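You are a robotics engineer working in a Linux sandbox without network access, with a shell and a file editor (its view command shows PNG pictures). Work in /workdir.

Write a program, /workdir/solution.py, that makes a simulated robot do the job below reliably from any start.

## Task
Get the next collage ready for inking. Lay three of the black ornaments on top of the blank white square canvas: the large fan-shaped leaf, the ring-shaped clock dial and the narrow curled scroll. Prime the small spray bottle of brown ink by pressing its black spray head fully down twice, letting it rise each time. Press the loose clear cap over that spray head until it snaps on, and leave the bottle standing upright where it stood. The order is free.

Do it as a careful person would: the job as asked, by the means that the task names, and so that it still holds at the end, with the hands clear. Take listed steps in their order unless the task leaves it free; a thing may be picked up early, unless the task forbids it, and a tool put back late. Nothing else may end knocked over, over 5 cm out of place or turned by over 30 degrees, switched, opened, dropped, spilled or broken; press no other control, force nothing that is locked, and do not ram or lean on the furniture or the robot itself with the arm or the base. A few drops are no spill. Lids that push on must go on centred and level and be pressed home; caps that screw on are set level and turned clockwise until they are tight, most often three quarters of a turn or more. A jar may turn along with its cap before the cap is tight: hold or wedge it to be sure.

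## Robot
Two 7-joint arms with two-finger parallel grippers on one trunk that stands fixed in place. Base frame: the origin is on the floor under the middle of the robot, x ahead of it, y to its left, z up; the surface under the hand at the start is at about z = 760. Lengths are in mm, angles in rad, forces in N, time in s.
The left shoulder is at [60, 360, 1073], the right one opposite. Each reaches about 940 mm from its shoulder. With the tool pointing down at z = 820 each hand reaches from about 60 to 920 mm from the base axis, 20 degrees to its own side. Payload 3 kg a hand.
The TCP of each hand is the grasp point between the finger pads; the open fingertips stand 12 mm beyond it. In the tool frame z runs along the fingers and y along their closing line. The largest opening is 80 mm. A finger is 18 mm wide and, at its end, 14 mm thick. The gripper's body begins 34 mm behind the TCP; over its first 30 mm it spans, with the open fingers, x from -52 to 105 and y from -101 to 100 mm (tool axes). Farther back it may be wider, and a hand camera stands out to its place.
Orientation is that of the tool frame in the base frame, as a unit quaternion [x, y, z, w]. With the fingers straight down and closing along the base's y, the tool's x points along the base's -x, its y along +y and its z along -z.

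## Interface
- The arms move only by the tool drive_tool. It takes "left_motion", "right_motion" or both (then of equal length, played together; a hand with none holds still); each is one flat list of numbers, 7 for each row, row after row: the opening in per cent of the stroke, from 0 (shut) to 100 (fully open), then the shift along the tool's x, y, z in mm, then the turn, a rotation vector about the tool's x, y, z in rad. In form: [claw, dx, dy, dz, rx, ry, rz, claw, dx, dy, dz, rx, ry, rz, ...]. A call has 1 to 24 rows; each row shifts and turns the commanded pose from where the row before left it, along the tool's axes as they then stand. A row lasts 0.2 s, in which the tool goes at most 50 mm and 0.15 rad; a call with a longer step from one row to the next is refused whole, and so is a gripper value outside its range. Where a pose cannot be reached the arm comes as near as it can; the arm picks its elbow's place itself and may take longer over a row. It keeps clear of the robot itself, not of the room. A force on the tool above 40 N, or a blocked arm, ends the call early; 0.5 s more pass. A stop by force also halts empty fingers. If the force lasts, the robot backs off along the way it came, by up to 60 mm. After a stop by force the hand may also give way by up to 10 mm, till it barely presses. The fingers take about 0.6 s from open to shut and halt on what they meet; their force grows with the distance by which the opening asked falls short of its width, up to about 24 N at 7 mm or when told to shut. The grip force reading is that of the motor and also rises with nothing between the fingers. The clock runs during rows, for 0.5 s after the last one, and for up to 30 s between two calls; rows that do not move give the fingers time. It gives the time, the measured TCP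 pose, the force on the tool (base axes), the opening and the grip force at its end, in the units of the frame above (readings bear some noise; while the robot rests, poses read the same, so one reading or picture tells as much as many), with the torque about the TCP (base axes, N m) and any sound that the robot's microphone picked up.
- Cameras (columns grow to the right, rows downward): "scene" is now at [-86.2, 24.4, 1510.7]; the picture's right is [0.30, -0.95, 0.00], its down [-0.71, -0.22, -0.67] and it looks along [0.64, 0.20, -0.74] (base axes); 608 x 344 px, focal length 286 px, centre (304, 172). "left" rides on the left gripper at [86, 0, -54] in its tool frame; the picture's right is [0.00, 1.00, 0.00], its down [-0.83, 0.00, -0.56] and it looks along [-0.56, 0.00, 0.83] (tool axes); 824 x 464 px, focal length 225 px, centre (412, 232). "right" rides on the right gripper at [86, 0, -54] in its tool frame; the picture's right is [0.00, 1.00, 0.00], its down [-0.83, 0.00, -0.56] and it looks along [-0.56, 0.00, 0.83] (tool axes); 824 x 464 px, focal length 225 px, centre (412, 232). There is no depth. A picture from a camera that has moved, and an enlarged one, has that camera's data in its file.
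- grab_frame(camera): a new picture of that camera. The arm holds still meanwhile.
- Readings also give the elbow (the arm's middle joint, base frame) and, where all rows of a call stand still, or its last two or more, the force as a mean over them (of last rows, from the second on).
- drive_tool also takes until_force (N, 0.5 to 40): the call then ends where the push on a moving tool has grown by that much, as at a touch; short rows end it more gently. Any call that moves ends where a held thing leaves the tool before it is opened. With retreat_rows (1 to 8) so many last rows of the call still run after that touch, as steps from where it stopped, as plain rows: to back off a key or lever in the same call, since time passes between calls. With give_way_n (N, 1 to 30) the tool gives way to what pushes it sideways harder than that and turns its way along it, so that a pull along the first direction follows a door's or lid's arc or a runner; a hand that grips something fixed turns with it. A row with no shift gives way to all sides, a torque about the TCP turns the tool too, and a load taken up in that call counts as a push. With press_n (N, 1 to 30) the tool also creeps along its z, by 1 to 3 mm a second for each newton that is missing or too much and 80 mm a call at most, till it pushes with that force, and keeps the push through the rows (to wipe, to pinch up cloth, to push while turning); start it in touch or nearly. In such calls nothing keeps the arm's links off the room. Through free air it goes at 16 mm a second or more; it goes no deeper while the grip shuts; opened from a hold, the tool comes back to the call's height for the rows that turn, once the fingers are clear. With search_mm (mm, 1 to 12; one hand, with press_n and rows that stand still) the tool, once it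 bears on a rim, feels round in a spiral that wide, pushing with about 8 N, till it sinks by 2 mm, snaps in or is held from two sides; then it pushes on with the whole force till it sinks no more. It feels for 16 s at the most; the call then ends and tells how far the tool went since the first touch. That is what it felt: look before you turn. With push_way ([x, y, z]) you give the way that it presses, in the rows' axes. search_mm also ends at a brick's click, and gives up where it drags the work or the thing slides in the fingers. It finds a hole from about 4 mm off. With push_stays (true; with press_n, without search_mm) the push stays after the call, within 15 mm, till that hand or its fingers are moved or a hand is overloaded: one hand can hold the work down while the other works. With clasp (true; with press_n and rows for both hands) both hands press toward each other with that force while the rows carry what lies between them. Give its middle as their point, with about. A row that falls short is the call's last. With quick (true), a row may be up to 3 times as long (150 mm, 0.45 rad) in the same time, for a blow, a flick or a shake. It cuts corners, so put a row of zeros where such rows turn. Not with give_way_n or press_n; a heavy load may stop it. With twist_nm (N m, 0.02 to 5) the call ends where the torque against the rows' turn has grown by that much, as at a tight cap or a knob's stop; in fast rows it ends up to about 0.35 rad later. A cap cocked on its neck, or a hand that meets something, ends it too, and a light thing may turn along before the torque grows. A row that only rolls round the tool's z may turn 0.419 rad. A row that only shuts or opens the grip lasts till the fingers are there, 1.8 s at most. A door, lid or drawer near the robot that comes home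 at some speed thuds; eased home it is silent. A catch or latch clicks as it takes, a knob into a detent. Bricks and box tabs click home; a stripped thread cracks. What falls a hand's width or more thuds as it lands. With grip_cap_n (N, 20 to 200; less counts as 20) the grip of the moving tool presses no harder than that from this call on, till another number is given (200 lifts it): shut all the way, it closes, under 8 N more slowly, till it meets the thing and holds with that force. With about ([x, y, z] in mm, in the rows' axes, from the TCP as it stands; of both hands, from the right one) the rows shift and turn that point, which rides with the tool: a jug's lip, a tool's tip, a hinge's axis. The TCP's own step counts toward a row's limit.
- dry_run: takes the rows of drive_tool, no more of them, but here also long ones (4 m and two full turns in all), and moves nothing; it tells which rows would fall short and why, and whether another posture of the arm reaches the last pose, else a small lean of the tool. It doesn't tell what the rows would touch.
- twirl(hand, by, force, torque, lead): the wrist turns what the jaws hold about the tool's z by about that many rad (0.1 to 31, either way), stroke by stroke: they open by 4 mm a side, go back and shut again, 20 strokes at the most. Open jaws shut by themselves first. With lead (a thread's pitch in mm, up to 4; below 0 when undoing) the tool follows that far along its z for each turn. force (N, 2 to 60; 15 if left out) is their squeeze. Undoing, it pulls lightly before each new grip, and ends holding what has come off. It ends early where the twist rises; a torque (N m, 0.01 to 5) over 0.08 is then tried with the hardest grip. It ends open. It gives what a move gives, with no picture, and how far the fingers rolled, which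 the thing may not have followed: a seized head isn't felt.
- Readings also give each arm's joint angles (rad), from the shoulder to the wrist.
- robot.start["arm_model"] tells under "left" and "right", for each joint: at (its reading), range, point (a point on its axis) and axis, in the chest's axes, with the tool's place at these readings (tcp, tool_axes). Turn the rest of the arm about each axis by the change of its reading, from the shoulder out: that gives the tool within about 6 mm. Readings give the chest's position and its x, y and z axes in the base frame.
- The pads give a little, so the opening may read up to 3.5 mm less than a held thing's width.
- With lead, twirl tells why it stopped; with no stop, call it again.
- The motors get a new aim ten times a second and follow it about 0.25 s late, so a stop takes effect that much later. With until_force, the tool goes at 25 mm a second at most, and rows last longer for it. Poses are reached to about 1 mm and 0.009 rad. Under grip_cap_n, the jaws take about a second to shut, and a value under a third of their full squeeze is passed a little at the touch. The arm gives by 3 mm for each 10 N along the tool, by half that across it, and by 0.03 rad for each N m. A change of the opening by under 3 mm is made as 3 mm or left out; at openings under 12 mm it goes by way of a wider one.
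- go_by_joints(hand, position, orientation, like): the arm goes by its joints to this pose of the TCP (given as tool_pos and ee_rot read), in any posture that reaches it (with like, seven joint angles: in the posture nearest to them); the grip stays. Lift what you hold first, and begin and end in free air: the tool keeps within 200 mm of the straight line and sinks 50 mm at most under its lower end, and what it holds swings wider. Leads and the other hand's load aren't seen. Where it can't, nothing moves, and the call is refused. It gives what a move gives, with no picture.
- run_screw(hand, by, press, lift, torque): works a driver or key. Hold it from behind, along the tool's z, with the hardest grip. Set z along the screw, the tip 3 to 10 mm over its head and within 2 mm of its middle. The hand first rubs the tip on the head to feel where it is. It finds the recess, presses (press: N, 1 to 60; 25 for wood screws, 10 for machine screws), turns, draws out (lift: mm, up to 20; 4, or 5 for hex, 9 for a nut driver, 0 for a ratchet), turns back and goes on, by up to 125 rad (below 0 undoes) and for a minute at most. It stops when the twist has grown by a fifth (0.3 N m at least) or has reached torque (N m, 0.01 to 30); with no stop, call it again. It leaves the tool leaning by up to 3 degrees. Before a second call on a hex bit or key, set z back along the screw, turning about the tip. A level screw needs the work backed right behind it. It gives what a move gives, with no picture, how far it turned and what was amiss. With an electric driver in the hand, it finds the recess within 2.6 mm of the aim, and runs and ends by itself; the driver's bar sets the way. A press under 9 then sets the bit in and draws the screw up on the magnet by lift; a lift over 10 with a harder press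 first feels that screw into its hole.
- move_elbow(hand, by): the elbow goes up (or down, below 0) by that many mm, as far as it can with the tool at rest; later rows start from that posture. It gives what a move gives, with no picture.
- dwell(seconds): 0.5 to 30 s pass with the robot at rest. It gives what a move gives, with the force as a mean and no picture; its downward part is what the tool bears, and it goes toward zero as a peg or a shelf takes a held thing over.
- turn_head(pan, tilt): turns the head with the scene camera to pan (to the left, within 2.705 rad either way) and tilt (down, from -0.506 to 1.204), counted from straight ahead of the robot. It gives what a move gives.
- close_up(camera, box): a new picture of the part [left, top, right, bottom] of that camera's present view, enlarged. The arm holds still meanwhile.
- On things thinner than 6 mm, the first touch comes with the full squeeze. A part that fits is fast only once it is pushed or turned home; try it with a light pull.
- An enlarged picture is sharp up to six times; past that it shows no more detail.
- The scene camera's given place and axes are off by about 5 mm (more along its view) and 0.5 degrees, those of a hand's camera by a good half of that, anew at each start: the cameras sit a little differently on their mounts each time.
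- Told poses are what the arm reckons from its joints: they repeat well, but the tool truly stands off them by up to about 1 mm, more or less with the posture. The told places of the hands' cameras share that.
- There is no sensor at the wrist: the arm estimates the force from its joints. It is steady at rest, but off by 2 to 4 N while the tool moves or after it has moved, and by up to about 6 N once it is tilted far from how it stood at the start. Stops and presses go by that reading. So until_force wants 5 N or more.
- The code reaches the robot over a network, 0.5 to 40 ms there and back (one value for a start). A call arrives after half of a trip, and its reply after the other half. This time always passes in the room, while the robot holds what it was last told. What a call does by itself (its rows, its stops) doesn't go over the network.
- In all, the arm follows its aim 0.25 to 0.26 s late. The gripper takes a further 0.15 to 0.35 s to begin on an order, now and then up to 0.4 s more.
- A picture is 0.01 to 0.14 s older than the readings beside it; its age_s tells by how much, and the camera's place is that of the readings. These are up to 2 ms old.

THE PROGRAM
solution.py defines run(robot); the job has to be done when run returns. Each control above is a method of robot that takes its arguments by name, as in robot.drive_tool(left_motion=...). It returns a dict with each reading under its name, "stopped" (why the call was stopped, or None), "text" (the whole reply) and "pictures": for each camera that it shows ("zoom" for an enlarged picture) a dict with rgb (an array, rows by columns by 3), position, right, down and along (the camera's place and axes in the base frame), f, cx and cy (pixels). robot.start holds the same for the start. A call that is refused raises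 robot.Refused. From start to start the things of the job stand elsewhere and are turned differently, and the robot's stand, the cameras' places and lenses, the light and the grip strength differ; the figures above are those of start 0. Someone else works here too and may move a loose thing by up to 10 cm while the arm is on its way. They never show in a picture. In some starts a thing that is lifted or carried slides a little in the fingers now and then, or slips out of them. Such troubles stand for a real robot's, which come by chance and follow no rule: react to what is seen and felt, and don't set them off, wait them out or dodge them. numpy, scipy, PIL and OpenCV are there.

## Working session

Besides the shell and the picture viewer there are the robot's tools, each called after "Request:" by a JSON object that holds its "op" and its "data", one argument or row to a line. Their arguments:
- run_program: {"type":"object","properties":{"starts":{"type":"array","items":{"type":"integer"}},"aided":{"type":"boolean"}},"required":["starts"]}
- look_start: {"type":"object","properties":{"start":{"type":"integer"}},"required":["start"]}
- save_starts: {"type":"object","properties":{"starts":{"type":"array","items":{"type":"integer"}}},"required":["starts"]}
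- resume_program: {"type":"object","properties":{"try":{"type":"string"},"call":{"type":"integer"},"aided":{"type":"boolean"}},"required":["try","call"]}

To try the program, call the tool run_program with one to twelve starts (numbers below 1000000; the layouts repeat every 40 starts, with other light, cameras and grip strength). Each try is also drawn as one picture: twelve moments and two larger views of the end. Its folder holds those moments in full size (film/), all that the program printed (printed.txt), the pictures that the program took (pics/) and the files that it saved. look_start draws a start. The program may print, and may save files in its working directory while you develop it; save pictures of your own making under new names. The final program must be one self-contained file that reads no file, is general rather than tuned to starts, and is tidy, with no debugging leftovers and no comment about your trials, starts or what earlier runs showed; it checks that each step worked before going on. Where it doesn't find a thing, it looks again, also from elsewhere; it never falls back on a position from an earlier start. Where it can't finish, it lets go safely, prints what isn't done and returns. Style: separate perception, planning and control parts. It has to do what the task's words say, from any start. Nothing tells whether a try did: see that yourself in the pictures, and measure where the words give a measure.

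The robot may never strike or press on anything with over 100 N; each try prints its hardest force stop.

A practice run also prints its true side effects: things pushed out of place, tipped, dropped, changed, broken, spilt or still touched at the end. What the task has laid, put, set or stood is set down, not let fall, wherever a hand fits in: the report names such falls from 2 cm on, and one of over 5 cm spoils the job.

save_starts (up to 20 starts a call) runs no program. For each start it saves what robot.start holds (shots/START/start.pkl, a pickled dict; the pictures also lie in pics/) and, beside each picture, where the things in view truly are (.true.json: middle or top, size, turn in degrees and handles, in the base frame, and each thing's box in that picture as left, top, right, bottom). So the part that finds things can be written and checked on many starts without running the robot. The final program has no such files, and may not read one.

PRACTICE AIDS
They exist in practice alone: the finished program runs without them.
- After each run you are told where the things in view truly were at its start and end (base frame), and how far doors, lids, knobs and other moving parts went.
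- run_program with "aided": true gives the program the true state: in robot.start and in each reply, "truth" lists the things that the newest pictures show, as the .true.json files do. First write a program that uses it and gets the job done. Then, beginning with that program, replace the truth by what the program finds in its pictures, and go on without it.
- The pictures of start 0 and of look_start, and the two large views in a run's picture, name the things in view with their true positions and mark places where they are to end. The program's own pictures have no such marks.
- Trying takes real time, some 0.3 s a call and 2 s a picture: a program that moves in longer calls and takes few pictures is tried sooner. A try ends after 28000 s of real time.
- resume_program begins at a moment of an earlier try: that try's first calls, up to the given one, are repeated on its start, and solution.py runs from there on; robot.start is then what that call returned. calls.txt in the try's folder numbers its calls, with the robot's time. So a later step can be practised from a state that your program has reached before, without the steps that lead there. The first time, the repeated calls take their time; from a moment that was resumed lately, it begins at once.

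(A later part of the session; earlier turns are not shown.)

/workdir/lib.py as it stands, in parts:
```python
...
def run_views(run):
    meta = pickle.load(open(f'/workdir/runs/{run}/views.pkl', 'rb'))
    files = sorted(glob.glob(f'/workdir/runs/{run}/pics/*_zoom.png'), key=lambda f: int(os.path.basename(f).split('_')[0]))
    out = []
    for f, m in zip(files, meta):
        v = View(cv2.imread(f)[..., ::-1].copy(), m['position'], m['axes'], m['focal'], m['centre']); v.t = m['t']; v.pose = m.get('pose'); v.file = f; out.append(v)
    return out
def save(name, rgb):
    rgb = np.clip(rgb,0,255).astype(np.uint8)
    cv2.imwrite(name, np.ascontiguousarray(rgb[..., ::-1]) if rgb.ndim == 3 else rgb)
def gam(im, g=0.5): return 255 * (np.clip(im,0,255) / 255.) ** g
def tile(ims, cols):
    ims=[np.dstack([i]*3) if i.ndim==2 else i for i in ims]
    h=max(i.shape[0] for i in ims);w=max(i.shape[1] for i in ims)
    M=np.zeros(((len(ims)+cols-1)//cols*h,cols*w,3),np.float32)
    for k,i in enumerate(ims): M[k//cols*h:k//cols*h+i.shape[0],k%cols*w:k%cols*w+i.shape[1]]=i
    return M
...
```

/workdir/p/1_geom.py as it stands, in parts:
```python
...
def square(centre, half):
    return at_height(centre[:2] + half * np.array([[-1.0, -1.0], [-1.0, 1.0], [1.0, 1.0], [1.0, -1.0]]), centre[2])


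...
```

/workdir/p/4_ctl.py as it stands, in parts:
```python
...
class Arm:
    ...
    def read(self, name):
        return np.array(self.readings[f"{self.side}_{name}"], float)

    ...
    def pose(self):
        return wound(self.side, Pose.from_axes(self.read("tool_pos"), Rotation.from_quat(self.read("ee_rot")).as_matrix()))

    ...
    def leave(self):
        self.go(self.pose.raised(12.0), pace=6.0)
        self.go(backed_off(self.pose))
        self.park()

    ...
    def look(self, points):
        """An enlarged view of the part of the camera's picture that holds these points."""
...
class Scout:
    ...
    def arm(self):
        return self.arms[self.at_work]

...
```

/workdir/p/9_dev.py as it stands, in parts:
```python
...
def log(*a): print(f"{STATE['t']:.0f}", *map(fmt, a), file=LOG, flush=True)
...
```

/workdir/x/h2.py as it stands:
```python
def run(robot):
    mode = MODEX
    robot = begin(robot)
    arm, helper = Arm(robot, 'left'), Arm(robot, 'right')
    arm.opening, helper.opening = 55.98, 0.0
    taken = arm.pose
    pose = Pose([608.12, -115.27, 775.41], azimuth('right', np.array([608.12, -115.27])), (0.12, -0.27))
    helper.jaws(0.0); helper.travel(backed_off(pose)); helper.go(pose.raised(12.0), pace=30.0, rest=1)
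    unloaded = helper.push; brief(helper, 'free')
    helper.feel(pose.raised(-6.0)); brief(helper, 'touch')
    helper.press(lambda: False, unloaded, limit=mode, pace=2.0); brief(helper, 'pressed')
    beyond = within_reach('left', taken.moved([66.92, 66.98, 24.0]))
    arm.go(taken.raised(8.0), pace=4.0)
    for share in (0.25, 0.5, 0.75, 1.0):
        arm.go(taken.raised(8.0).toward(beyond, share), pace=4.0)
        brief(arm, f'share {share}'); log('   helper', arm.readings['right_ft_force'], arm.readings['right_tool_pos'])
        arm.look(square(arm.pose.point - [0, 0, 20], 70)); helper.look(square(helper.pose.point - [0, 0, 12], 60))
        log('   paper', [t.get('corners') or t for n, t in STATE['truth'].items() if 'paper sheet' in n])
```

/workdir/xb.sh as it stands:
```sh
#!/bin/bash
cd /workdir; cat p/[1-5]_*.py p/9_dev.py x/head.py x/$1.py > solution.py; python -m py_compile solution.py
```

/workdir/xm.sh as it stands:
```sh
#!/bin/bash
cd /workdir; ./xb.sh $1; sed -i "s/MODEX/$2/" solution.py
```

```bash
cd /workdir; cut -c1-190 runs/043_start131/log.txt; cat > t9.py <<'E'
from lib import *
V = run_views('043_start131')
save('v/a.png', cv2.resize(tile([gam(v.rgb.astype(float),0.8) for v in V],2),None,fx=0.7,fy=0.7))
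E
python t9.py
```

```text
288 free p (608 -115.10 786.90) tip 774.60 F (-0.60 -0.20 0) w 0.00 g 23.20 
290 touch p (608.40 -114.70 776.40) tip 764.10 F (-0.70 -1 2) w 0.00 g 23.00 stopped in row 8 (right hand): the force on the tool changed by as muc
292 pressed p (608.70 -114.50 776.20) tip 763.90 F (-2.10 -1.10 11.20) w 0.00 g 22.30 
295 share 0.25 p (796.10 73.20 786.40) tip 774.10 F (-2.40 -1.70 1.40) w 56.40 g 19.60 
295    helper (0 2.30 11.60) (610 -113.50 776.40)
295    [truth] acanthus leaf ornament (681 19 764) -> (680 20 772) 11
295    [truth] clock dial ornament (780 57 769) -> (796 73 781) 10
295    [truth] scroll ornament (699 -61 763) -> (702 -60 766) 9
295    paper (((824 -119 772) (829 85 778) (535 78 761) (540 -132 761)))
297 share 0.5 p (814.10 90.40 791.20) tip 778.90 F (-0.10 -1.80 1.50) w 56.40 g 19.50 
297    helper (2.30 2.80 9) (609.80 -113.60 776.40)
297    [truth] acanthus leaf ornament (680 20 771) -> (670 26 764) 0
297    [truth] clock dial ornament (796 73 780) -> (815 91 785) 7
297    [truth] scroll ornament (702 -60 766) -> (702 -57 763) 0
297    paper (((829 -112 779) (824 92 767) (528 75 764) (541 -134 768)))
299 share 0.75 p (829.30 107.70 793.90) tip 781.60 F (0 0.80 -0.80) w 56.40 g 19.30 
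299    helper (0.80 2.70 10.30) (609.70 -113.70 776.40)
299    [truth] clock dial ornament (815 91 785) -> (830 108 788) 5
299    paper (((829 -112 779) (824 91 767) (528 75 763) (541 -134 768)))
301 share 1.0 p (847 123.10 799.30) tip 787.00 F (0.50 -0.20 0.50) w 56.40 g 19.30 
301    helper (1.10 2.20 9.80) (609.60 -113.80 776.40)
301    [truth] clock dial ornament (830 108 788) -> (848 123 794) 4
301    paper (((829 -112 779) (824 91 767) (528 74 763) (541 -134 768)))
```

View /workdir/v/a.png

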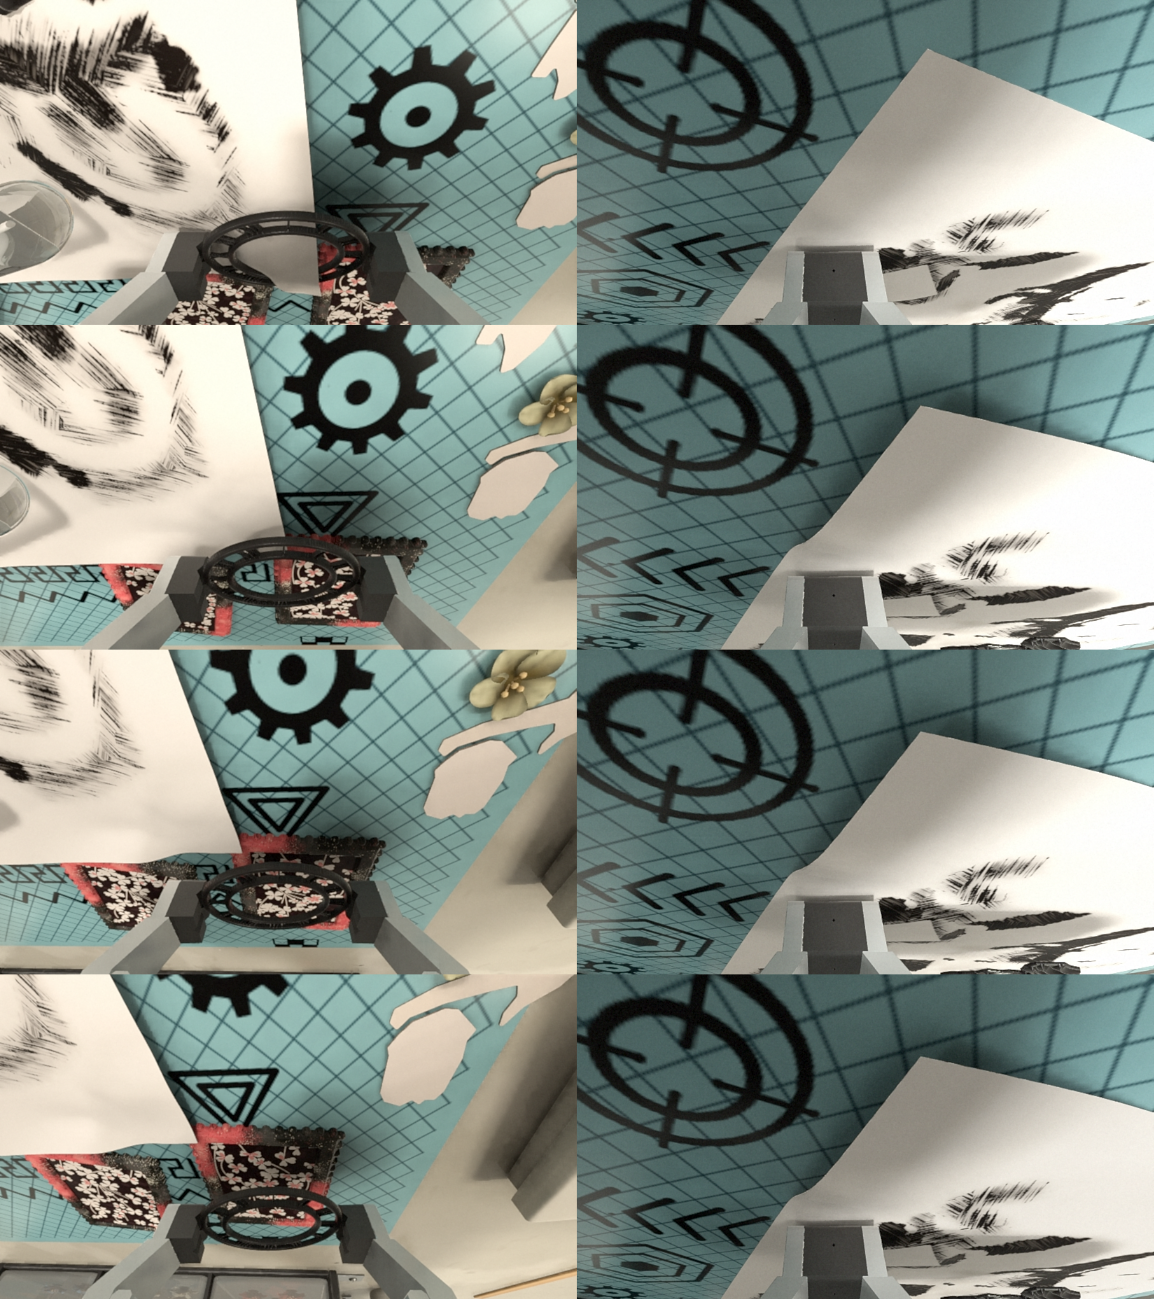

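```bash
cd /workdir; python - <<'E'
s=open('x/h2.py').read()
s=s.replace("[608.12, -115.27, 775.41]","[610.0, -104.0, 775.41]").replace("for share in (0.25, 0.5, 0.75, 1.0)","for share in (1.0,)")
s+='''    helper.leave(); arm.look(square(arm.pose.point - [0, 0, 20], 70))
    log('   paper', [t.get('corners') or t for n, t in STATE['truth'].items() if 'paper sheet' in n])
'''
open('x/h2.py','w').write(s)
E
./xm.sh h2 20.0
```

```text
(no output)
```

Request:
{"op": "resume_program", "data": {
  "try": "042_start131",
  "call": 177,
  "aided": true
}}

```text
start 131: the program ran to its end; ended at 314 s after 24 calls; force stops 0; side effects: dial ornament is still touched; picture: runs/044_start131/film.png
truly, at the start (base frame, mm): acanthus leaf ornament middle [681.0, 22.0, 764.0], turned -90.0 degrees; blank canvas middle [295.0, 219.0, 768.0], turned -96.0 degrees; clock dial ornament middle [779.0, 57.0, 769.0], turned -80.0 degrees; scroll ornament middle [700.0, -58.0, 763.0], turned -90.0 degrees; brown ink mister spray head middle [420.0, -170.0, 859.0], slid to -0.0 (shut 0.0, open 5.0); brown ink mister pump collar middle [420.0, -170.0, 806.0], turned -90.0 degrees; brown ink mister middle [420.0, -170.0, 797.0], turned -90.0 degrees; paper violet middle [616.0, 228.0, 789.0], turned -90.0 degrees; brown ink mister clear overcap middle [390.0, -270.0, 775.0], turned -90.0 degrees; paper violet middle [558.0, 242.0, 789.0], turned -90.0 degrees; teal ink mister spray head middle [580.0, -480.0, 859.0], slid to -0.0 (shut 0.0, open 5.0); teal ink mister clear overcap middle [580.0, -480.0, 856.0], turned -90.0 degrees; keyhole ornament middle [650.0, -250.0, 763.0], turned -90.0 degrees; paper violet middle [593.0, 271.0, 789.0], turned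 -90.0 degrees; filigree diamond ornament middle [650.0, -310.0, 762.0], turned -90.0 degrees; teal ink mister pump collar middle [580.0, -480.0, 806.0], turned -90.0 degrees
truly, at the end (base frame, mm): acanthus leaf ornament middle [683.0, 23.0, 764.0], turned -88.0 degrees; blank canvas middle [295.0, 219.0, 768.0], turned -96.0 degrees; clock dial ornament middle [848.0, 124.0, 792.0], turned -86.0 degrees; scroll ornament middle [706.0, -66.0, 763.0], turned -86.0 degrees; brown ink mister pump collar middle [418.0, -172.0, 806.0], turned -90.0 degrees; scalloped mini frame middle [868.0, 116.0, 763.0], turned -96.0 degrees; label cut-out middle [795.0, 177.0, 762.0], turned -90.0 degrees; tiny paper flower middle [761.0, 175.0, 763.0], turned -90.0 degrees; thin toadstool cut-out middle [769.0, 185.0, 761.0], turned -90.0 degrees; scalloped mini frame middle [878.0, 17.0, 763.0], turned -104.0 degrees; petal cut-out middle [772.0, 217.0, 760.0], turned -90.0 degrees; tall mushroom cut-out middle [734.0, 174.0, 761.0], turned -90.0 degrees; stout mushroom cut-out middle [709.0, 169.0, 761.0], turned -90.0 degrees; card box lid middle [779.0, 275.0, 777.0], turned -78.0 degrees; shallow card box middle [779.0, 275.0, 770.0], turned -78.0 degrees; water mister middle [780.0, -51.0, 776.0], turned 20.0 degrees
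truly, parts that move: brown ink mister spray head slides from 0 (shut) to 5 (open) mm: -0 at the start, -0 to -0 on the way, -0 at the end; teal ink mister spray head slides from 0 (shut) to 5 (open) mm: -0 at the start, -0 to -0 on the way, -0 at the end
```

```bash
cd /workdir; cut -c1-190 runs/044_start131/log.txt
```

```text
288 free p (609.80 -103.80 787.10) tip 774.80 F (-1.20 1.30 1.80) w 0.00 g 23.10 
290 touch p (609.90 -103.30 776.30) tip 764.00 F (-1.90 -2.20 0.70) w 0.00 g 22.40 stopped in row 9 (right hand): the force on the tool changed by as muc
296 pressed p (611.30 -102.90 776) tip 763.70 F (-5 -5.70 29.10) w 0.00 g 22.40 
303 share 1.0 p (846.20 124.20 798.40) tip 786.10 F (-0.10 -2.40 1.60) w 56.40 g 17.30 
303    helper (0.50 2.70 25.70) (612.40 -101 776.20)
303    [truth] acanthus leaf ornament (681 19 764) -> (687 25 764) 0
303    [truth] clock dial ornament (780 57 769) -> (847 124 792) 19
303    [truth] scroll ornament (699 -61 763) -> (710 -63 763) 0
303    paper (((815 -131 775) (836 73 784) (545 82 763) (541 -127 761)))
314    [truth] acanthus leaf ornament (687 25 764) -> (683 23 764) 0
314    [truth] scroll ornament (710 -63 763) -> (706 -66 763) 0
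314    paper (((815 -131 775) (836 73 784) (545 82 763) (541 -127 761)))
```

```bash
cd /workdir; ls p x runs | head -100; wc -l p/*.py; cat p/5_job.py
```

```text
p:
1_geom.py
2_perc.py
3_plan.py
4_ctl.py
5_job.py
9_dev.py

runs:
002_start1
003_start4
004_start11
004_start12
005_start4
006_start0
006_start9
007_start9
008_start0
008_start11
008_start12
008_start2
008_start44
008_start5
008_start56
008_start7
009_start4
009_start7
010_start4
010_start7
011_start4
012_start4
013_start4
014_start4
015_start0
016_start4
017_start4
018_start4
019_start1
019_start4
020_start1
021_start1
022_start1
022_start12
022_start2
022_start9
023_start12
024_start12
025_start12
026_start12
027_start12
028_start12
029_start12
030_start11
030_start16
030_start52
030_start9
031_start11
032_start0
032_start3
032_start5
032_start6
032_start7
032_start8
033_start10
033_start11
033_start13
033_start14
033_start15
033_start17
033_start18
033_start19
034_start11
034_start13
034_start41
034_start42
034_start44
034_start56
035_start11
036_start11
037_start11
038_start11
038_start45
038_start46
038_start47
038_start48
038_start49
038_start51
038_start53
039_start11
040_start11
040_start12
040_start45
040_start50
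040_start54
040_start55
040_start57
040_start58
040_start91
040_start92
041_start91
  188 p/1_geom.py
  487 p/2_perc.py
  270 p/3_plan.py
  405 p/4_ctl.py
  382 p/5_job.py
   34 p/9_dev.py
 1766 total


class HeldCap:
    """The cap in a hand, and the moves that bring it onto the bottle.

    It fits too tightly to go on level, so its low edge is hooked over the spigot first.
    """

    TILT, OVERHANG = 0.11, 0.5

    def __init__(self, arm, place):
        self.arm, self.taken = arm, arm.taken
        self.mouth = self.taken.axes.T @ (at_height(place, TABLE_Z) - self.taken.point) * [1, 0, 1]
        self.spigot = None

    def pose_at(self, depth, tilt=0.0):
        """The pose that has the mouth this far under the spigot's top, with its low edge overhanging it."""
        axes = turn(at_height(tilt * heading(self.taken.yaw + np.pi / 2), 0.0)) @ self.taken.axes
        middle = self.spigot[:2] + self.OVERHANG * tilt / self.TILT * heading(self.taken.yaw)
        return Pose.from_axes(at_height(middle, SPIGOT_Z - depth) - axes @ self.mouth, axes)

    @property
    def middle(self):
        return self.arm.pose.point + self.arm.pose.axes @ self.mouth

    @property
    def depth(self):
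        return SPIGOT_Z - self.middle[2]

    def sight(self):
        """Measures where the spigot is, and where the mouth of the level cap is in the hand."""
        arm = self.arm
        view = arm.look(square(at_height(self.spigot, SPIGOT_Z - 5.0), 20.0))
        seat, match = locate_seat(view, self.spigot)
        log('seat', (seat - self.spigot)[:2], match)  #DEV
        if match > 0.25:
            self.spigot = seat
        middle, match = locate_mouth(view, self.middle)
        log('mouth', self.mouth, arm.pose.axes.T @ (middle - arm.pose.point), match)  #DEV
        if match > 0.4:
            self.mouth = arm.pose.axes.T @ (middle - arm.pose.point)

    def pass_over_head(self):
        arm = self.arm
        for _ in range(3):
            arm.settle(self.pose_at(-24.0), within=0.7)
            if not arm.feel(self.pose_at(-10.0)):
                return
            log('head touch', self.depth, arm.push)  #DEV
            arm.go(arm.pose.raised(2.0), rest=1)
            self.sight()
        raise Trouble("the cap does not pass over the spray head")

    def find_spigot(self):
        """Finds the spigot's top by touch."""
        if not self.arm.feel(self.pose_at(8.0), force=5.0, pace=1.5):
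            raise Trouble("the cap does not meet the bottle")
        log('level touch', self.depth, self.arm.push)  #DEV
        self.mouth[2] -= self.depth

    def hook(self, tilt):
        """Sets the tilted cap on the spigot, presses lightly and, if it begins to slide on, presses it home."""
        arm = self.arm
        for _ in range(3):
            arm.settle(self.pose_at(-4.5, tilt), within=0.35)
            unloaded = arm.push
            arm.feel(self.pose_at(2.0, tilt), force=5.0, pace=1.0)
            miss = arm.pose.axes.T @ (arm.pose.point - self.pose_at(self.depth, tilt).point)
            log('hook', tilt, self.depth, miss, arm.push - unloaded)  #DEV
            if self.depth > 0.5 or (abs(miss[0]) < 0.6 and abs(miss[1]) < 0.3):
                break
        arm.press(lambda: self.depth > 1.1, unloaded, limit=16.0, pace=1.0)
        log('hooked', self.depth, arm.push - unloaded)  #DEV
        if self.depth > 0.7:
            for share in (0.7, 0.35, 0.0):
                arm.go(self.pose_at(self.depth + 1.0, share * tilt), pace=0.7)
                log('  level', self.depth, arm.push - unloaded)  #DEV
        if self.depth > 2.0:
            arm.press(lambda: arm.heard("snap"), unloaded, limit=30.0)
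        log('pressed', self.depth, arm.push - unloaded, arm.heard("snap"))  #DEV
        arm.ease_off(unloaded)

    def slide_on(self):
        self.pass_over_head()
        self.find_spigot()
        for count in range(12):
            self.arm.go(self.pose_at(-3.0), pace=2.0, rest=1)
            self.sight()
            with suppress(Trouble):
                self.hook(self.TILT * (-1) ** count)
            if self.depth > 2.0:
                return
            if not self.arm.holds:
                break
        raise Trouble("the cap does not go onto the bottle")


class BottleJob:
    """Primes the bottle and caps it."""

    def __init__(self, scout):
        self.scout = scout
        self.bottle = self.cap = None
        self.strokes, self.cap_is_on = 0, False

    def find_bottle(self):
        self.bottle = self.scout.find("bottle", self.bottle)

    def reach_over(self, top):
        """Brings the shut fingers just above something on the bottle's axis. Returns the pose that touches it."""
        self.find_bottle()
        arm = self.scout.arm
        contact = Pose(at_height(self.bottle, top + TIP), arm.pose.yaw)
        arm.jaws(0.0)
        arm.travel(contact.at_z(CLEAR_Z))
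        if not self.scout.still_there("bottle", self.bottle, 4.0):
            raise Trouble("the bottle was moved")
        arm.settle(contact.raised(3.0))
        return contact

    def prime(self):
        contact = self.reach_over(HEAD_Z)
        while self.strokes < 2:
            self.stroke(contact)
        self.scout.arm.withdraw()

    def stroke(self, contact):
        """Presses the spray head down until it gives no further, and lets it rise."""
        arm = self.scout.arm
        unloaded, trace = arm.push, []

        def bottomed():
            trace.append((contact.point[2] - arm.pose.point[2], arm.push - unloaded))
            return (len(trace) > 2 and trace[-1][0] > HEAD_TRAVEL - 1.2
                    and trace[-1][0] - trace[-3][0] < 0.3 and trace[-1][1] - trace[-3][1] > 3.5)

        arm.press(bottomed, unloaded, limit=32.0)
        travel, force = trace[-1]
        log('stroke', trace)  #DEV
        arm.ease_off(unloaded)
        arm.go(contact.raised(7.0), pace=4.0, rest=3)
        if force < 5.0 or not HEAD_TRAVEL - 2.0 < travel < HEAD_TRAVEL + 3.0:
            raise Trouble("the spray head did not go down as it should")
        self.strokes += 1
        arm.settle(contact.raised(3.0))

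    def put_cap_on(self):
        if self.strokes < 2:
            raise Missing("the bottle is not primed")
        if not self.cap_is_on:
            self.find_bottle()
            self.cap = self.scout.find("cap", self.cap, around=self.bottle)
            self.fit(self.pick_cap())
        if not any(arm.heard("snap") for arm in self.scout.arms.values()):
            self.press_cap_home()
        if not self.scout.still_there("bottle", self.bottle, 10.0):
            self.find_bottle()

    def pick_cap(self):
        arm = self.scout.arm_for(self.cap, self.bottle)
        grasp = plan_cap_pick(arm.side, self.cap, self.bottle)
        arm.jaws(2 * CAP_RADIUS + 26.0)
        arm.travel(grasp.raised(70.0))
        if not self.scout.still_there("cap", self.cap, 4.0):
            raise Trouble("the cap was moved")
        arm.settle(grasp.raised(24.0), within=1.0)
        if arm.feel(grasp, pace=5.0):
            raise Trouble("something is in the way at the cap")
        arm.settle(grasp)
        if not arm.shut_on(2 * CAP_RADIUS):
            arm.jaws(2 * CAP_RADIUS + 26.0)
            raise Trouble("the cap is not in the fingers")
        return HeldCap(arm, self.cap)

    def fit(self, cap):
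        arm = cap.arm
        for _ in range(3):
            cap.spigot = self.bottle
            arm.travel(cap.pose_at(-50.0), TABLE_Z + 160.0)
            if self.scout.still_there("bottle", self.bottle, 4.0):
                break
            self.find_bottle()
        cap.slide_on()
        self.cap_is_on = True
        arm.jaws(2 * CAP_RADIUS + 24.0)
        arm.withdraw()

    def press_cap_home(self):
        """Presses on the top of a cap that sits on the bottle but has not snapped."""
        contact = self.reach_over(SPIGOT_Z + CAP_HEIGHT)
        arm = self.scout.arm
        unloaded = arm.push
        arm.feel(contact.raised(-10.0))
        arm.press(lambda: arm.heard("snap"), unloaded, limit=35.0)
        arm.ease_off(unloaded)
        arm.withdraw()
        if not arm.heard("snap"):
            raise Trouble("the cap does not snap on")


class CollageJob:
    """Lays the ornaments on the canvas."""

    def __init__(self, scout, bottle_job):
        self.scout, self.bottle_job = scout, bottle_job
        self.canvas, self.ornaments, self.last_seen = None, {}, {}
        self.failed_picks = {shape: [] for shape in SHAPES}
        self.fallen, self.reviewed = set(), False

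    @property
    def bottle(self):
        return self.bottle_job.bottle

    def find(self, shape):
        self.ornaments.pop(shape, None)
        self.ornaments[shape] = self.scout.find(shape.name, self.last_seen.get(shape))
        self.last_seen[shape] = self.ornaments[shape].centre

    def review(self, held=None):
        """Finds the canvas anew, and the ornaments that were last seen on it."""
        old = self.canvas
        self.canvas = self.scout.find("canvas", None if old is None else old.centre)
        for shape, place in list(self.last_seen.items()):
            if old is not None and shape is not held and old.margin(place) > -20.0:
                self.last_seen[shape] = place + self.canvas.centre - old.centre
                try:
                    self.find(shape)
                except Missing:
                    del self.last_seen[shape]
        self.reviewed = held is None

    def others(self, shape):
        return [ornament for other, ornament in self.ornaments.items() if other is not shape]

    def is_laid(self, shape):
        return (self.reviewed and shape in self.ornaments and shape not in self.fallen
                and lies_well(self.ornaments[shape], self.canvas, self.others(shape)))

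    def lay(self, shape):
        if not self.reviewed:
            self.review()
        self.find(shape)
        if not self.is_laid(shape):
            self.move(self.ornaments[shape])
            self.review()
        if not self.is_laid(shape):
            raise Trouble(f"the {shape.name} does not lie flat on the canvas")

    def move(self, ornament):
        shape = ornament.shape
        self.reviewed = False
        pick = plan_pick(ornament, self.canvas, self.others(shape), self.bottle,
                         self.failed_picks[shape], self.scout.at_work)
        log('pick', shape.name, pick.side, pick.pose.point, pick.pose.yaw, pick.pitch, pick.width, reach(pick.side, pick.pose))  #DEV
        sheet = self.scout.find("paper") if may_be_caught(ornament, self.canvas) else None
        arm = self.scout.use(pick.side)
        self.grip(arm, ornament, pick)
        del self.ornaments[shape]
        try:
            if sheet is not None and sheet.margin(ornament.rim).max() > 0.0:
                self.slide_off(arm, ornament, pick, sheet)
            arm.go(within_reach(arm.side, arm.pose.at_z(arm.taken.point[2] + 25.0)), pace=6.0)
            log('lifted', arm.width, arm.squeeze)  #DEV
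            if not arm.holds:
                raise Trouble(f"the {shape.name} is not in the fingers")
            self.set_down(arm, shape, pick)
        except Trouble:
            if not arm.holds:
                self.fallen.add(shape)
                self.failed_picks[shape].append(pick)
                self.last_seen[shape] = at_height(arm.pose.point, TABLE_Z + 3.0)
            raise
        self.fallen.discard(shape)

    def grip(self, arm, ornament, pick):
        """Sets the fingertips on the surface beside the ornament and closes them on its edge."""
        shape, depth = ornament.shape, tip_depth(pick.pitch)
        arm.jaws(pick.opening)
        arm.travel(pick.pose.raised(85.0))
        again = Evidence(shape, [arm.look(square(ornament.centre, 50.0))], ornament.centre, 50.0).refine(ornament)
        log('again', again.centre - ornament.centre, again.match, ornament.match)  #DEV
        shift = at_height(again.centre - ornament.centre, 0.0)
        if again.match < 0.55 * ornament.match or np.linalg.norm(shift) > 4.0:
            raise Trouble(f"the {shape.name} was moved")
        on_canvas = self.canvas.margin(ornament.centre) > 0.0
        ground = Canvas.TOP if on_canvas else TABLE_Z + 1.0
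        pose = pick.pose.moved(shift)
        arm.settle(pose.raised(12.0), within=1.0)
        arm.feel(pose.at_z(ground + depth + (0.6 if on_canvas else -5.0)))
        log('touch', (arm.pose.point - pose.point)[:2], arm.pose.point[2] - depth, arm.push)  #DEV
        beside = arm.pose.point[2] < max(ground + depth + 3.3, pose.point[2] + 2.0)
        if not (beside and arm.pinch(pick.width)):
            self.failed_picks[shape].append(pick)
            arm.jaws(pick.opening)
            raise Trouble(f"the fingers do not close on the {shape.name}")

    def slide_off(self, arm, ring, pick, sheet):
        """Slides a ring that is caught in the sheet off its edge, while the other hand holds the sheet down."""
        helper, taken = self.scout.other_arm, arm.taken
        holds = plan_holds(helper.side, pick, sheet, ring, self.others(ring.shape), self.bottle)
        hold = next((hold for hold in holds[::4] if helper.can_come_to(hold.pose)), None)
        log('hold', len(holds), hold and (hold.pose.point, hold.pose.lean, hold.slide))  #DEV
        if hold is None and ring.covered is None:
            return
        try:
            if hold is None:
                raise Trouble("there is no place to hold the paper down")
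            helper.hold_down(hold.pose)
            beyond = within_reach(arm.side, taken.moved(at_height(hold.slide, 24.0)))
            arm.go(taken.raised(8.0), beyond, pace=4.0, rest=2)
            held = locate_held_ring(ring.shape, arm.look(square(arm.pose.point, 55.0)), arm.pose)
            log('slid', arm.pose.point, arm.pose.lean, arm.pose.point - held.centre, held.tip, held.match, held.covered)  #DEV
            if held.covered is not None and held.match > ring.shape.least:
                raise Trouble(f"the {ring.shape.name} stays caught in the paper")
        except Trouble:
            arm.follow([arm.pose.at_z(taken.point[2])], 2.0, until_force=5.0)
            arm.jaws(arm.width + 12.0)
            raise
        finally:
            helper.leave()

    def carry(self, arm, shape, pick):
        """Brings the held ornament over a free place on the canvas. Returns the pose that lays it there."""
        pose = plan_place(pick, self.canvas, self.others(shape), self.bottle)[1]
        log('place', pose.point, pose.yaw, pose.lean, reach(arm.side, pose), bottle_gap(self.bottle, pose))  #DEV
        arm.travel(within_reach(arm.side, pose.raised(90.0)), plan_carry_height(arm.side, arm.pose, pose, self.bottle))
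        return pose

    def set_down(self, arm, shape, pick):
        """Lets go with the fingertips just short of the canvas, so that they do not press on it."""
        pose = self.carry(arm, shape, pick)
        view = arm.look(square(self.canvas.centre, 110.0))
        log('  shows', canvas_shows(view, self.canvas))  #DEV
        if not (canvas_shows(view, self.canvas) > 0.25
                and is_blank(view, self.canvas, pose.place(pick.rim), arm.pose.place(pick.rim))):
            log('canvas doubted')  #DEV
            self.review(held=shape)
            pose = self.carry(arm, shape, pick)
        arm.go(pose.raised(20.0), pace=25.0)
        arm.settle(pose.raised(14.0), within=0.7)
        arm.follow([pose.raised(2.8)], 2.0, until_force=5.0)
        log('down', arm.pose.point - pose.point, arm.push, arm.width)  #DEV
        arm.jaws(max(arm.width, pick.width - 2.0) + 8.0)
        self.last_seen[shape] = at_height(pose.place(pick.rim).mean(axis=0), Canvas.TOP + 2.0)
        arm.withdraw()


def attempt(scout, step, *arguments):
    """Repeats a step until it works. Returns the last trouble, or None."""
    for _ in range(5):
        try:
            step(*arguments)
            return None
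        except Trouble as error:
            trouble = error
            log('TROUBLE', step.__name__, error)  #DEV
        scout.arm.recover()
        if isinstance(trouble, Missing):
            break
    return trouble


def run(robot):
    scout = Scout(robot)
    bottle = BottleJob(scout)
    collage = CollageJob(scout, bottle)
    troubles = {"looking over the table": attempt(scout, scout.survey),
                "priming the bottle": attempt(scout, bottle.prime),
                "capping the bottle": attempt(scout, bottle.put_cap_on)}
    for shape in SHAPES[1:]:
        attempt(scout, collage.find, shape)
    for shape in 3 * SHAPES:
        step = f"laying the {shape.name}"
        if collage.is_laid(shape):
            troubles[step] = None
        elif not isinstance(troubles.get(step), Missing):
            troubles[step] = attempt(scout, collage.lay, shape)
    troubles["clearing the hands"] = attempt(scout, scout.arm.park)
    for step, trouble in troubles.items():
        if trouble:
            print(f"Not done: {step} ({trouble})")
    finish()  #DEV
```

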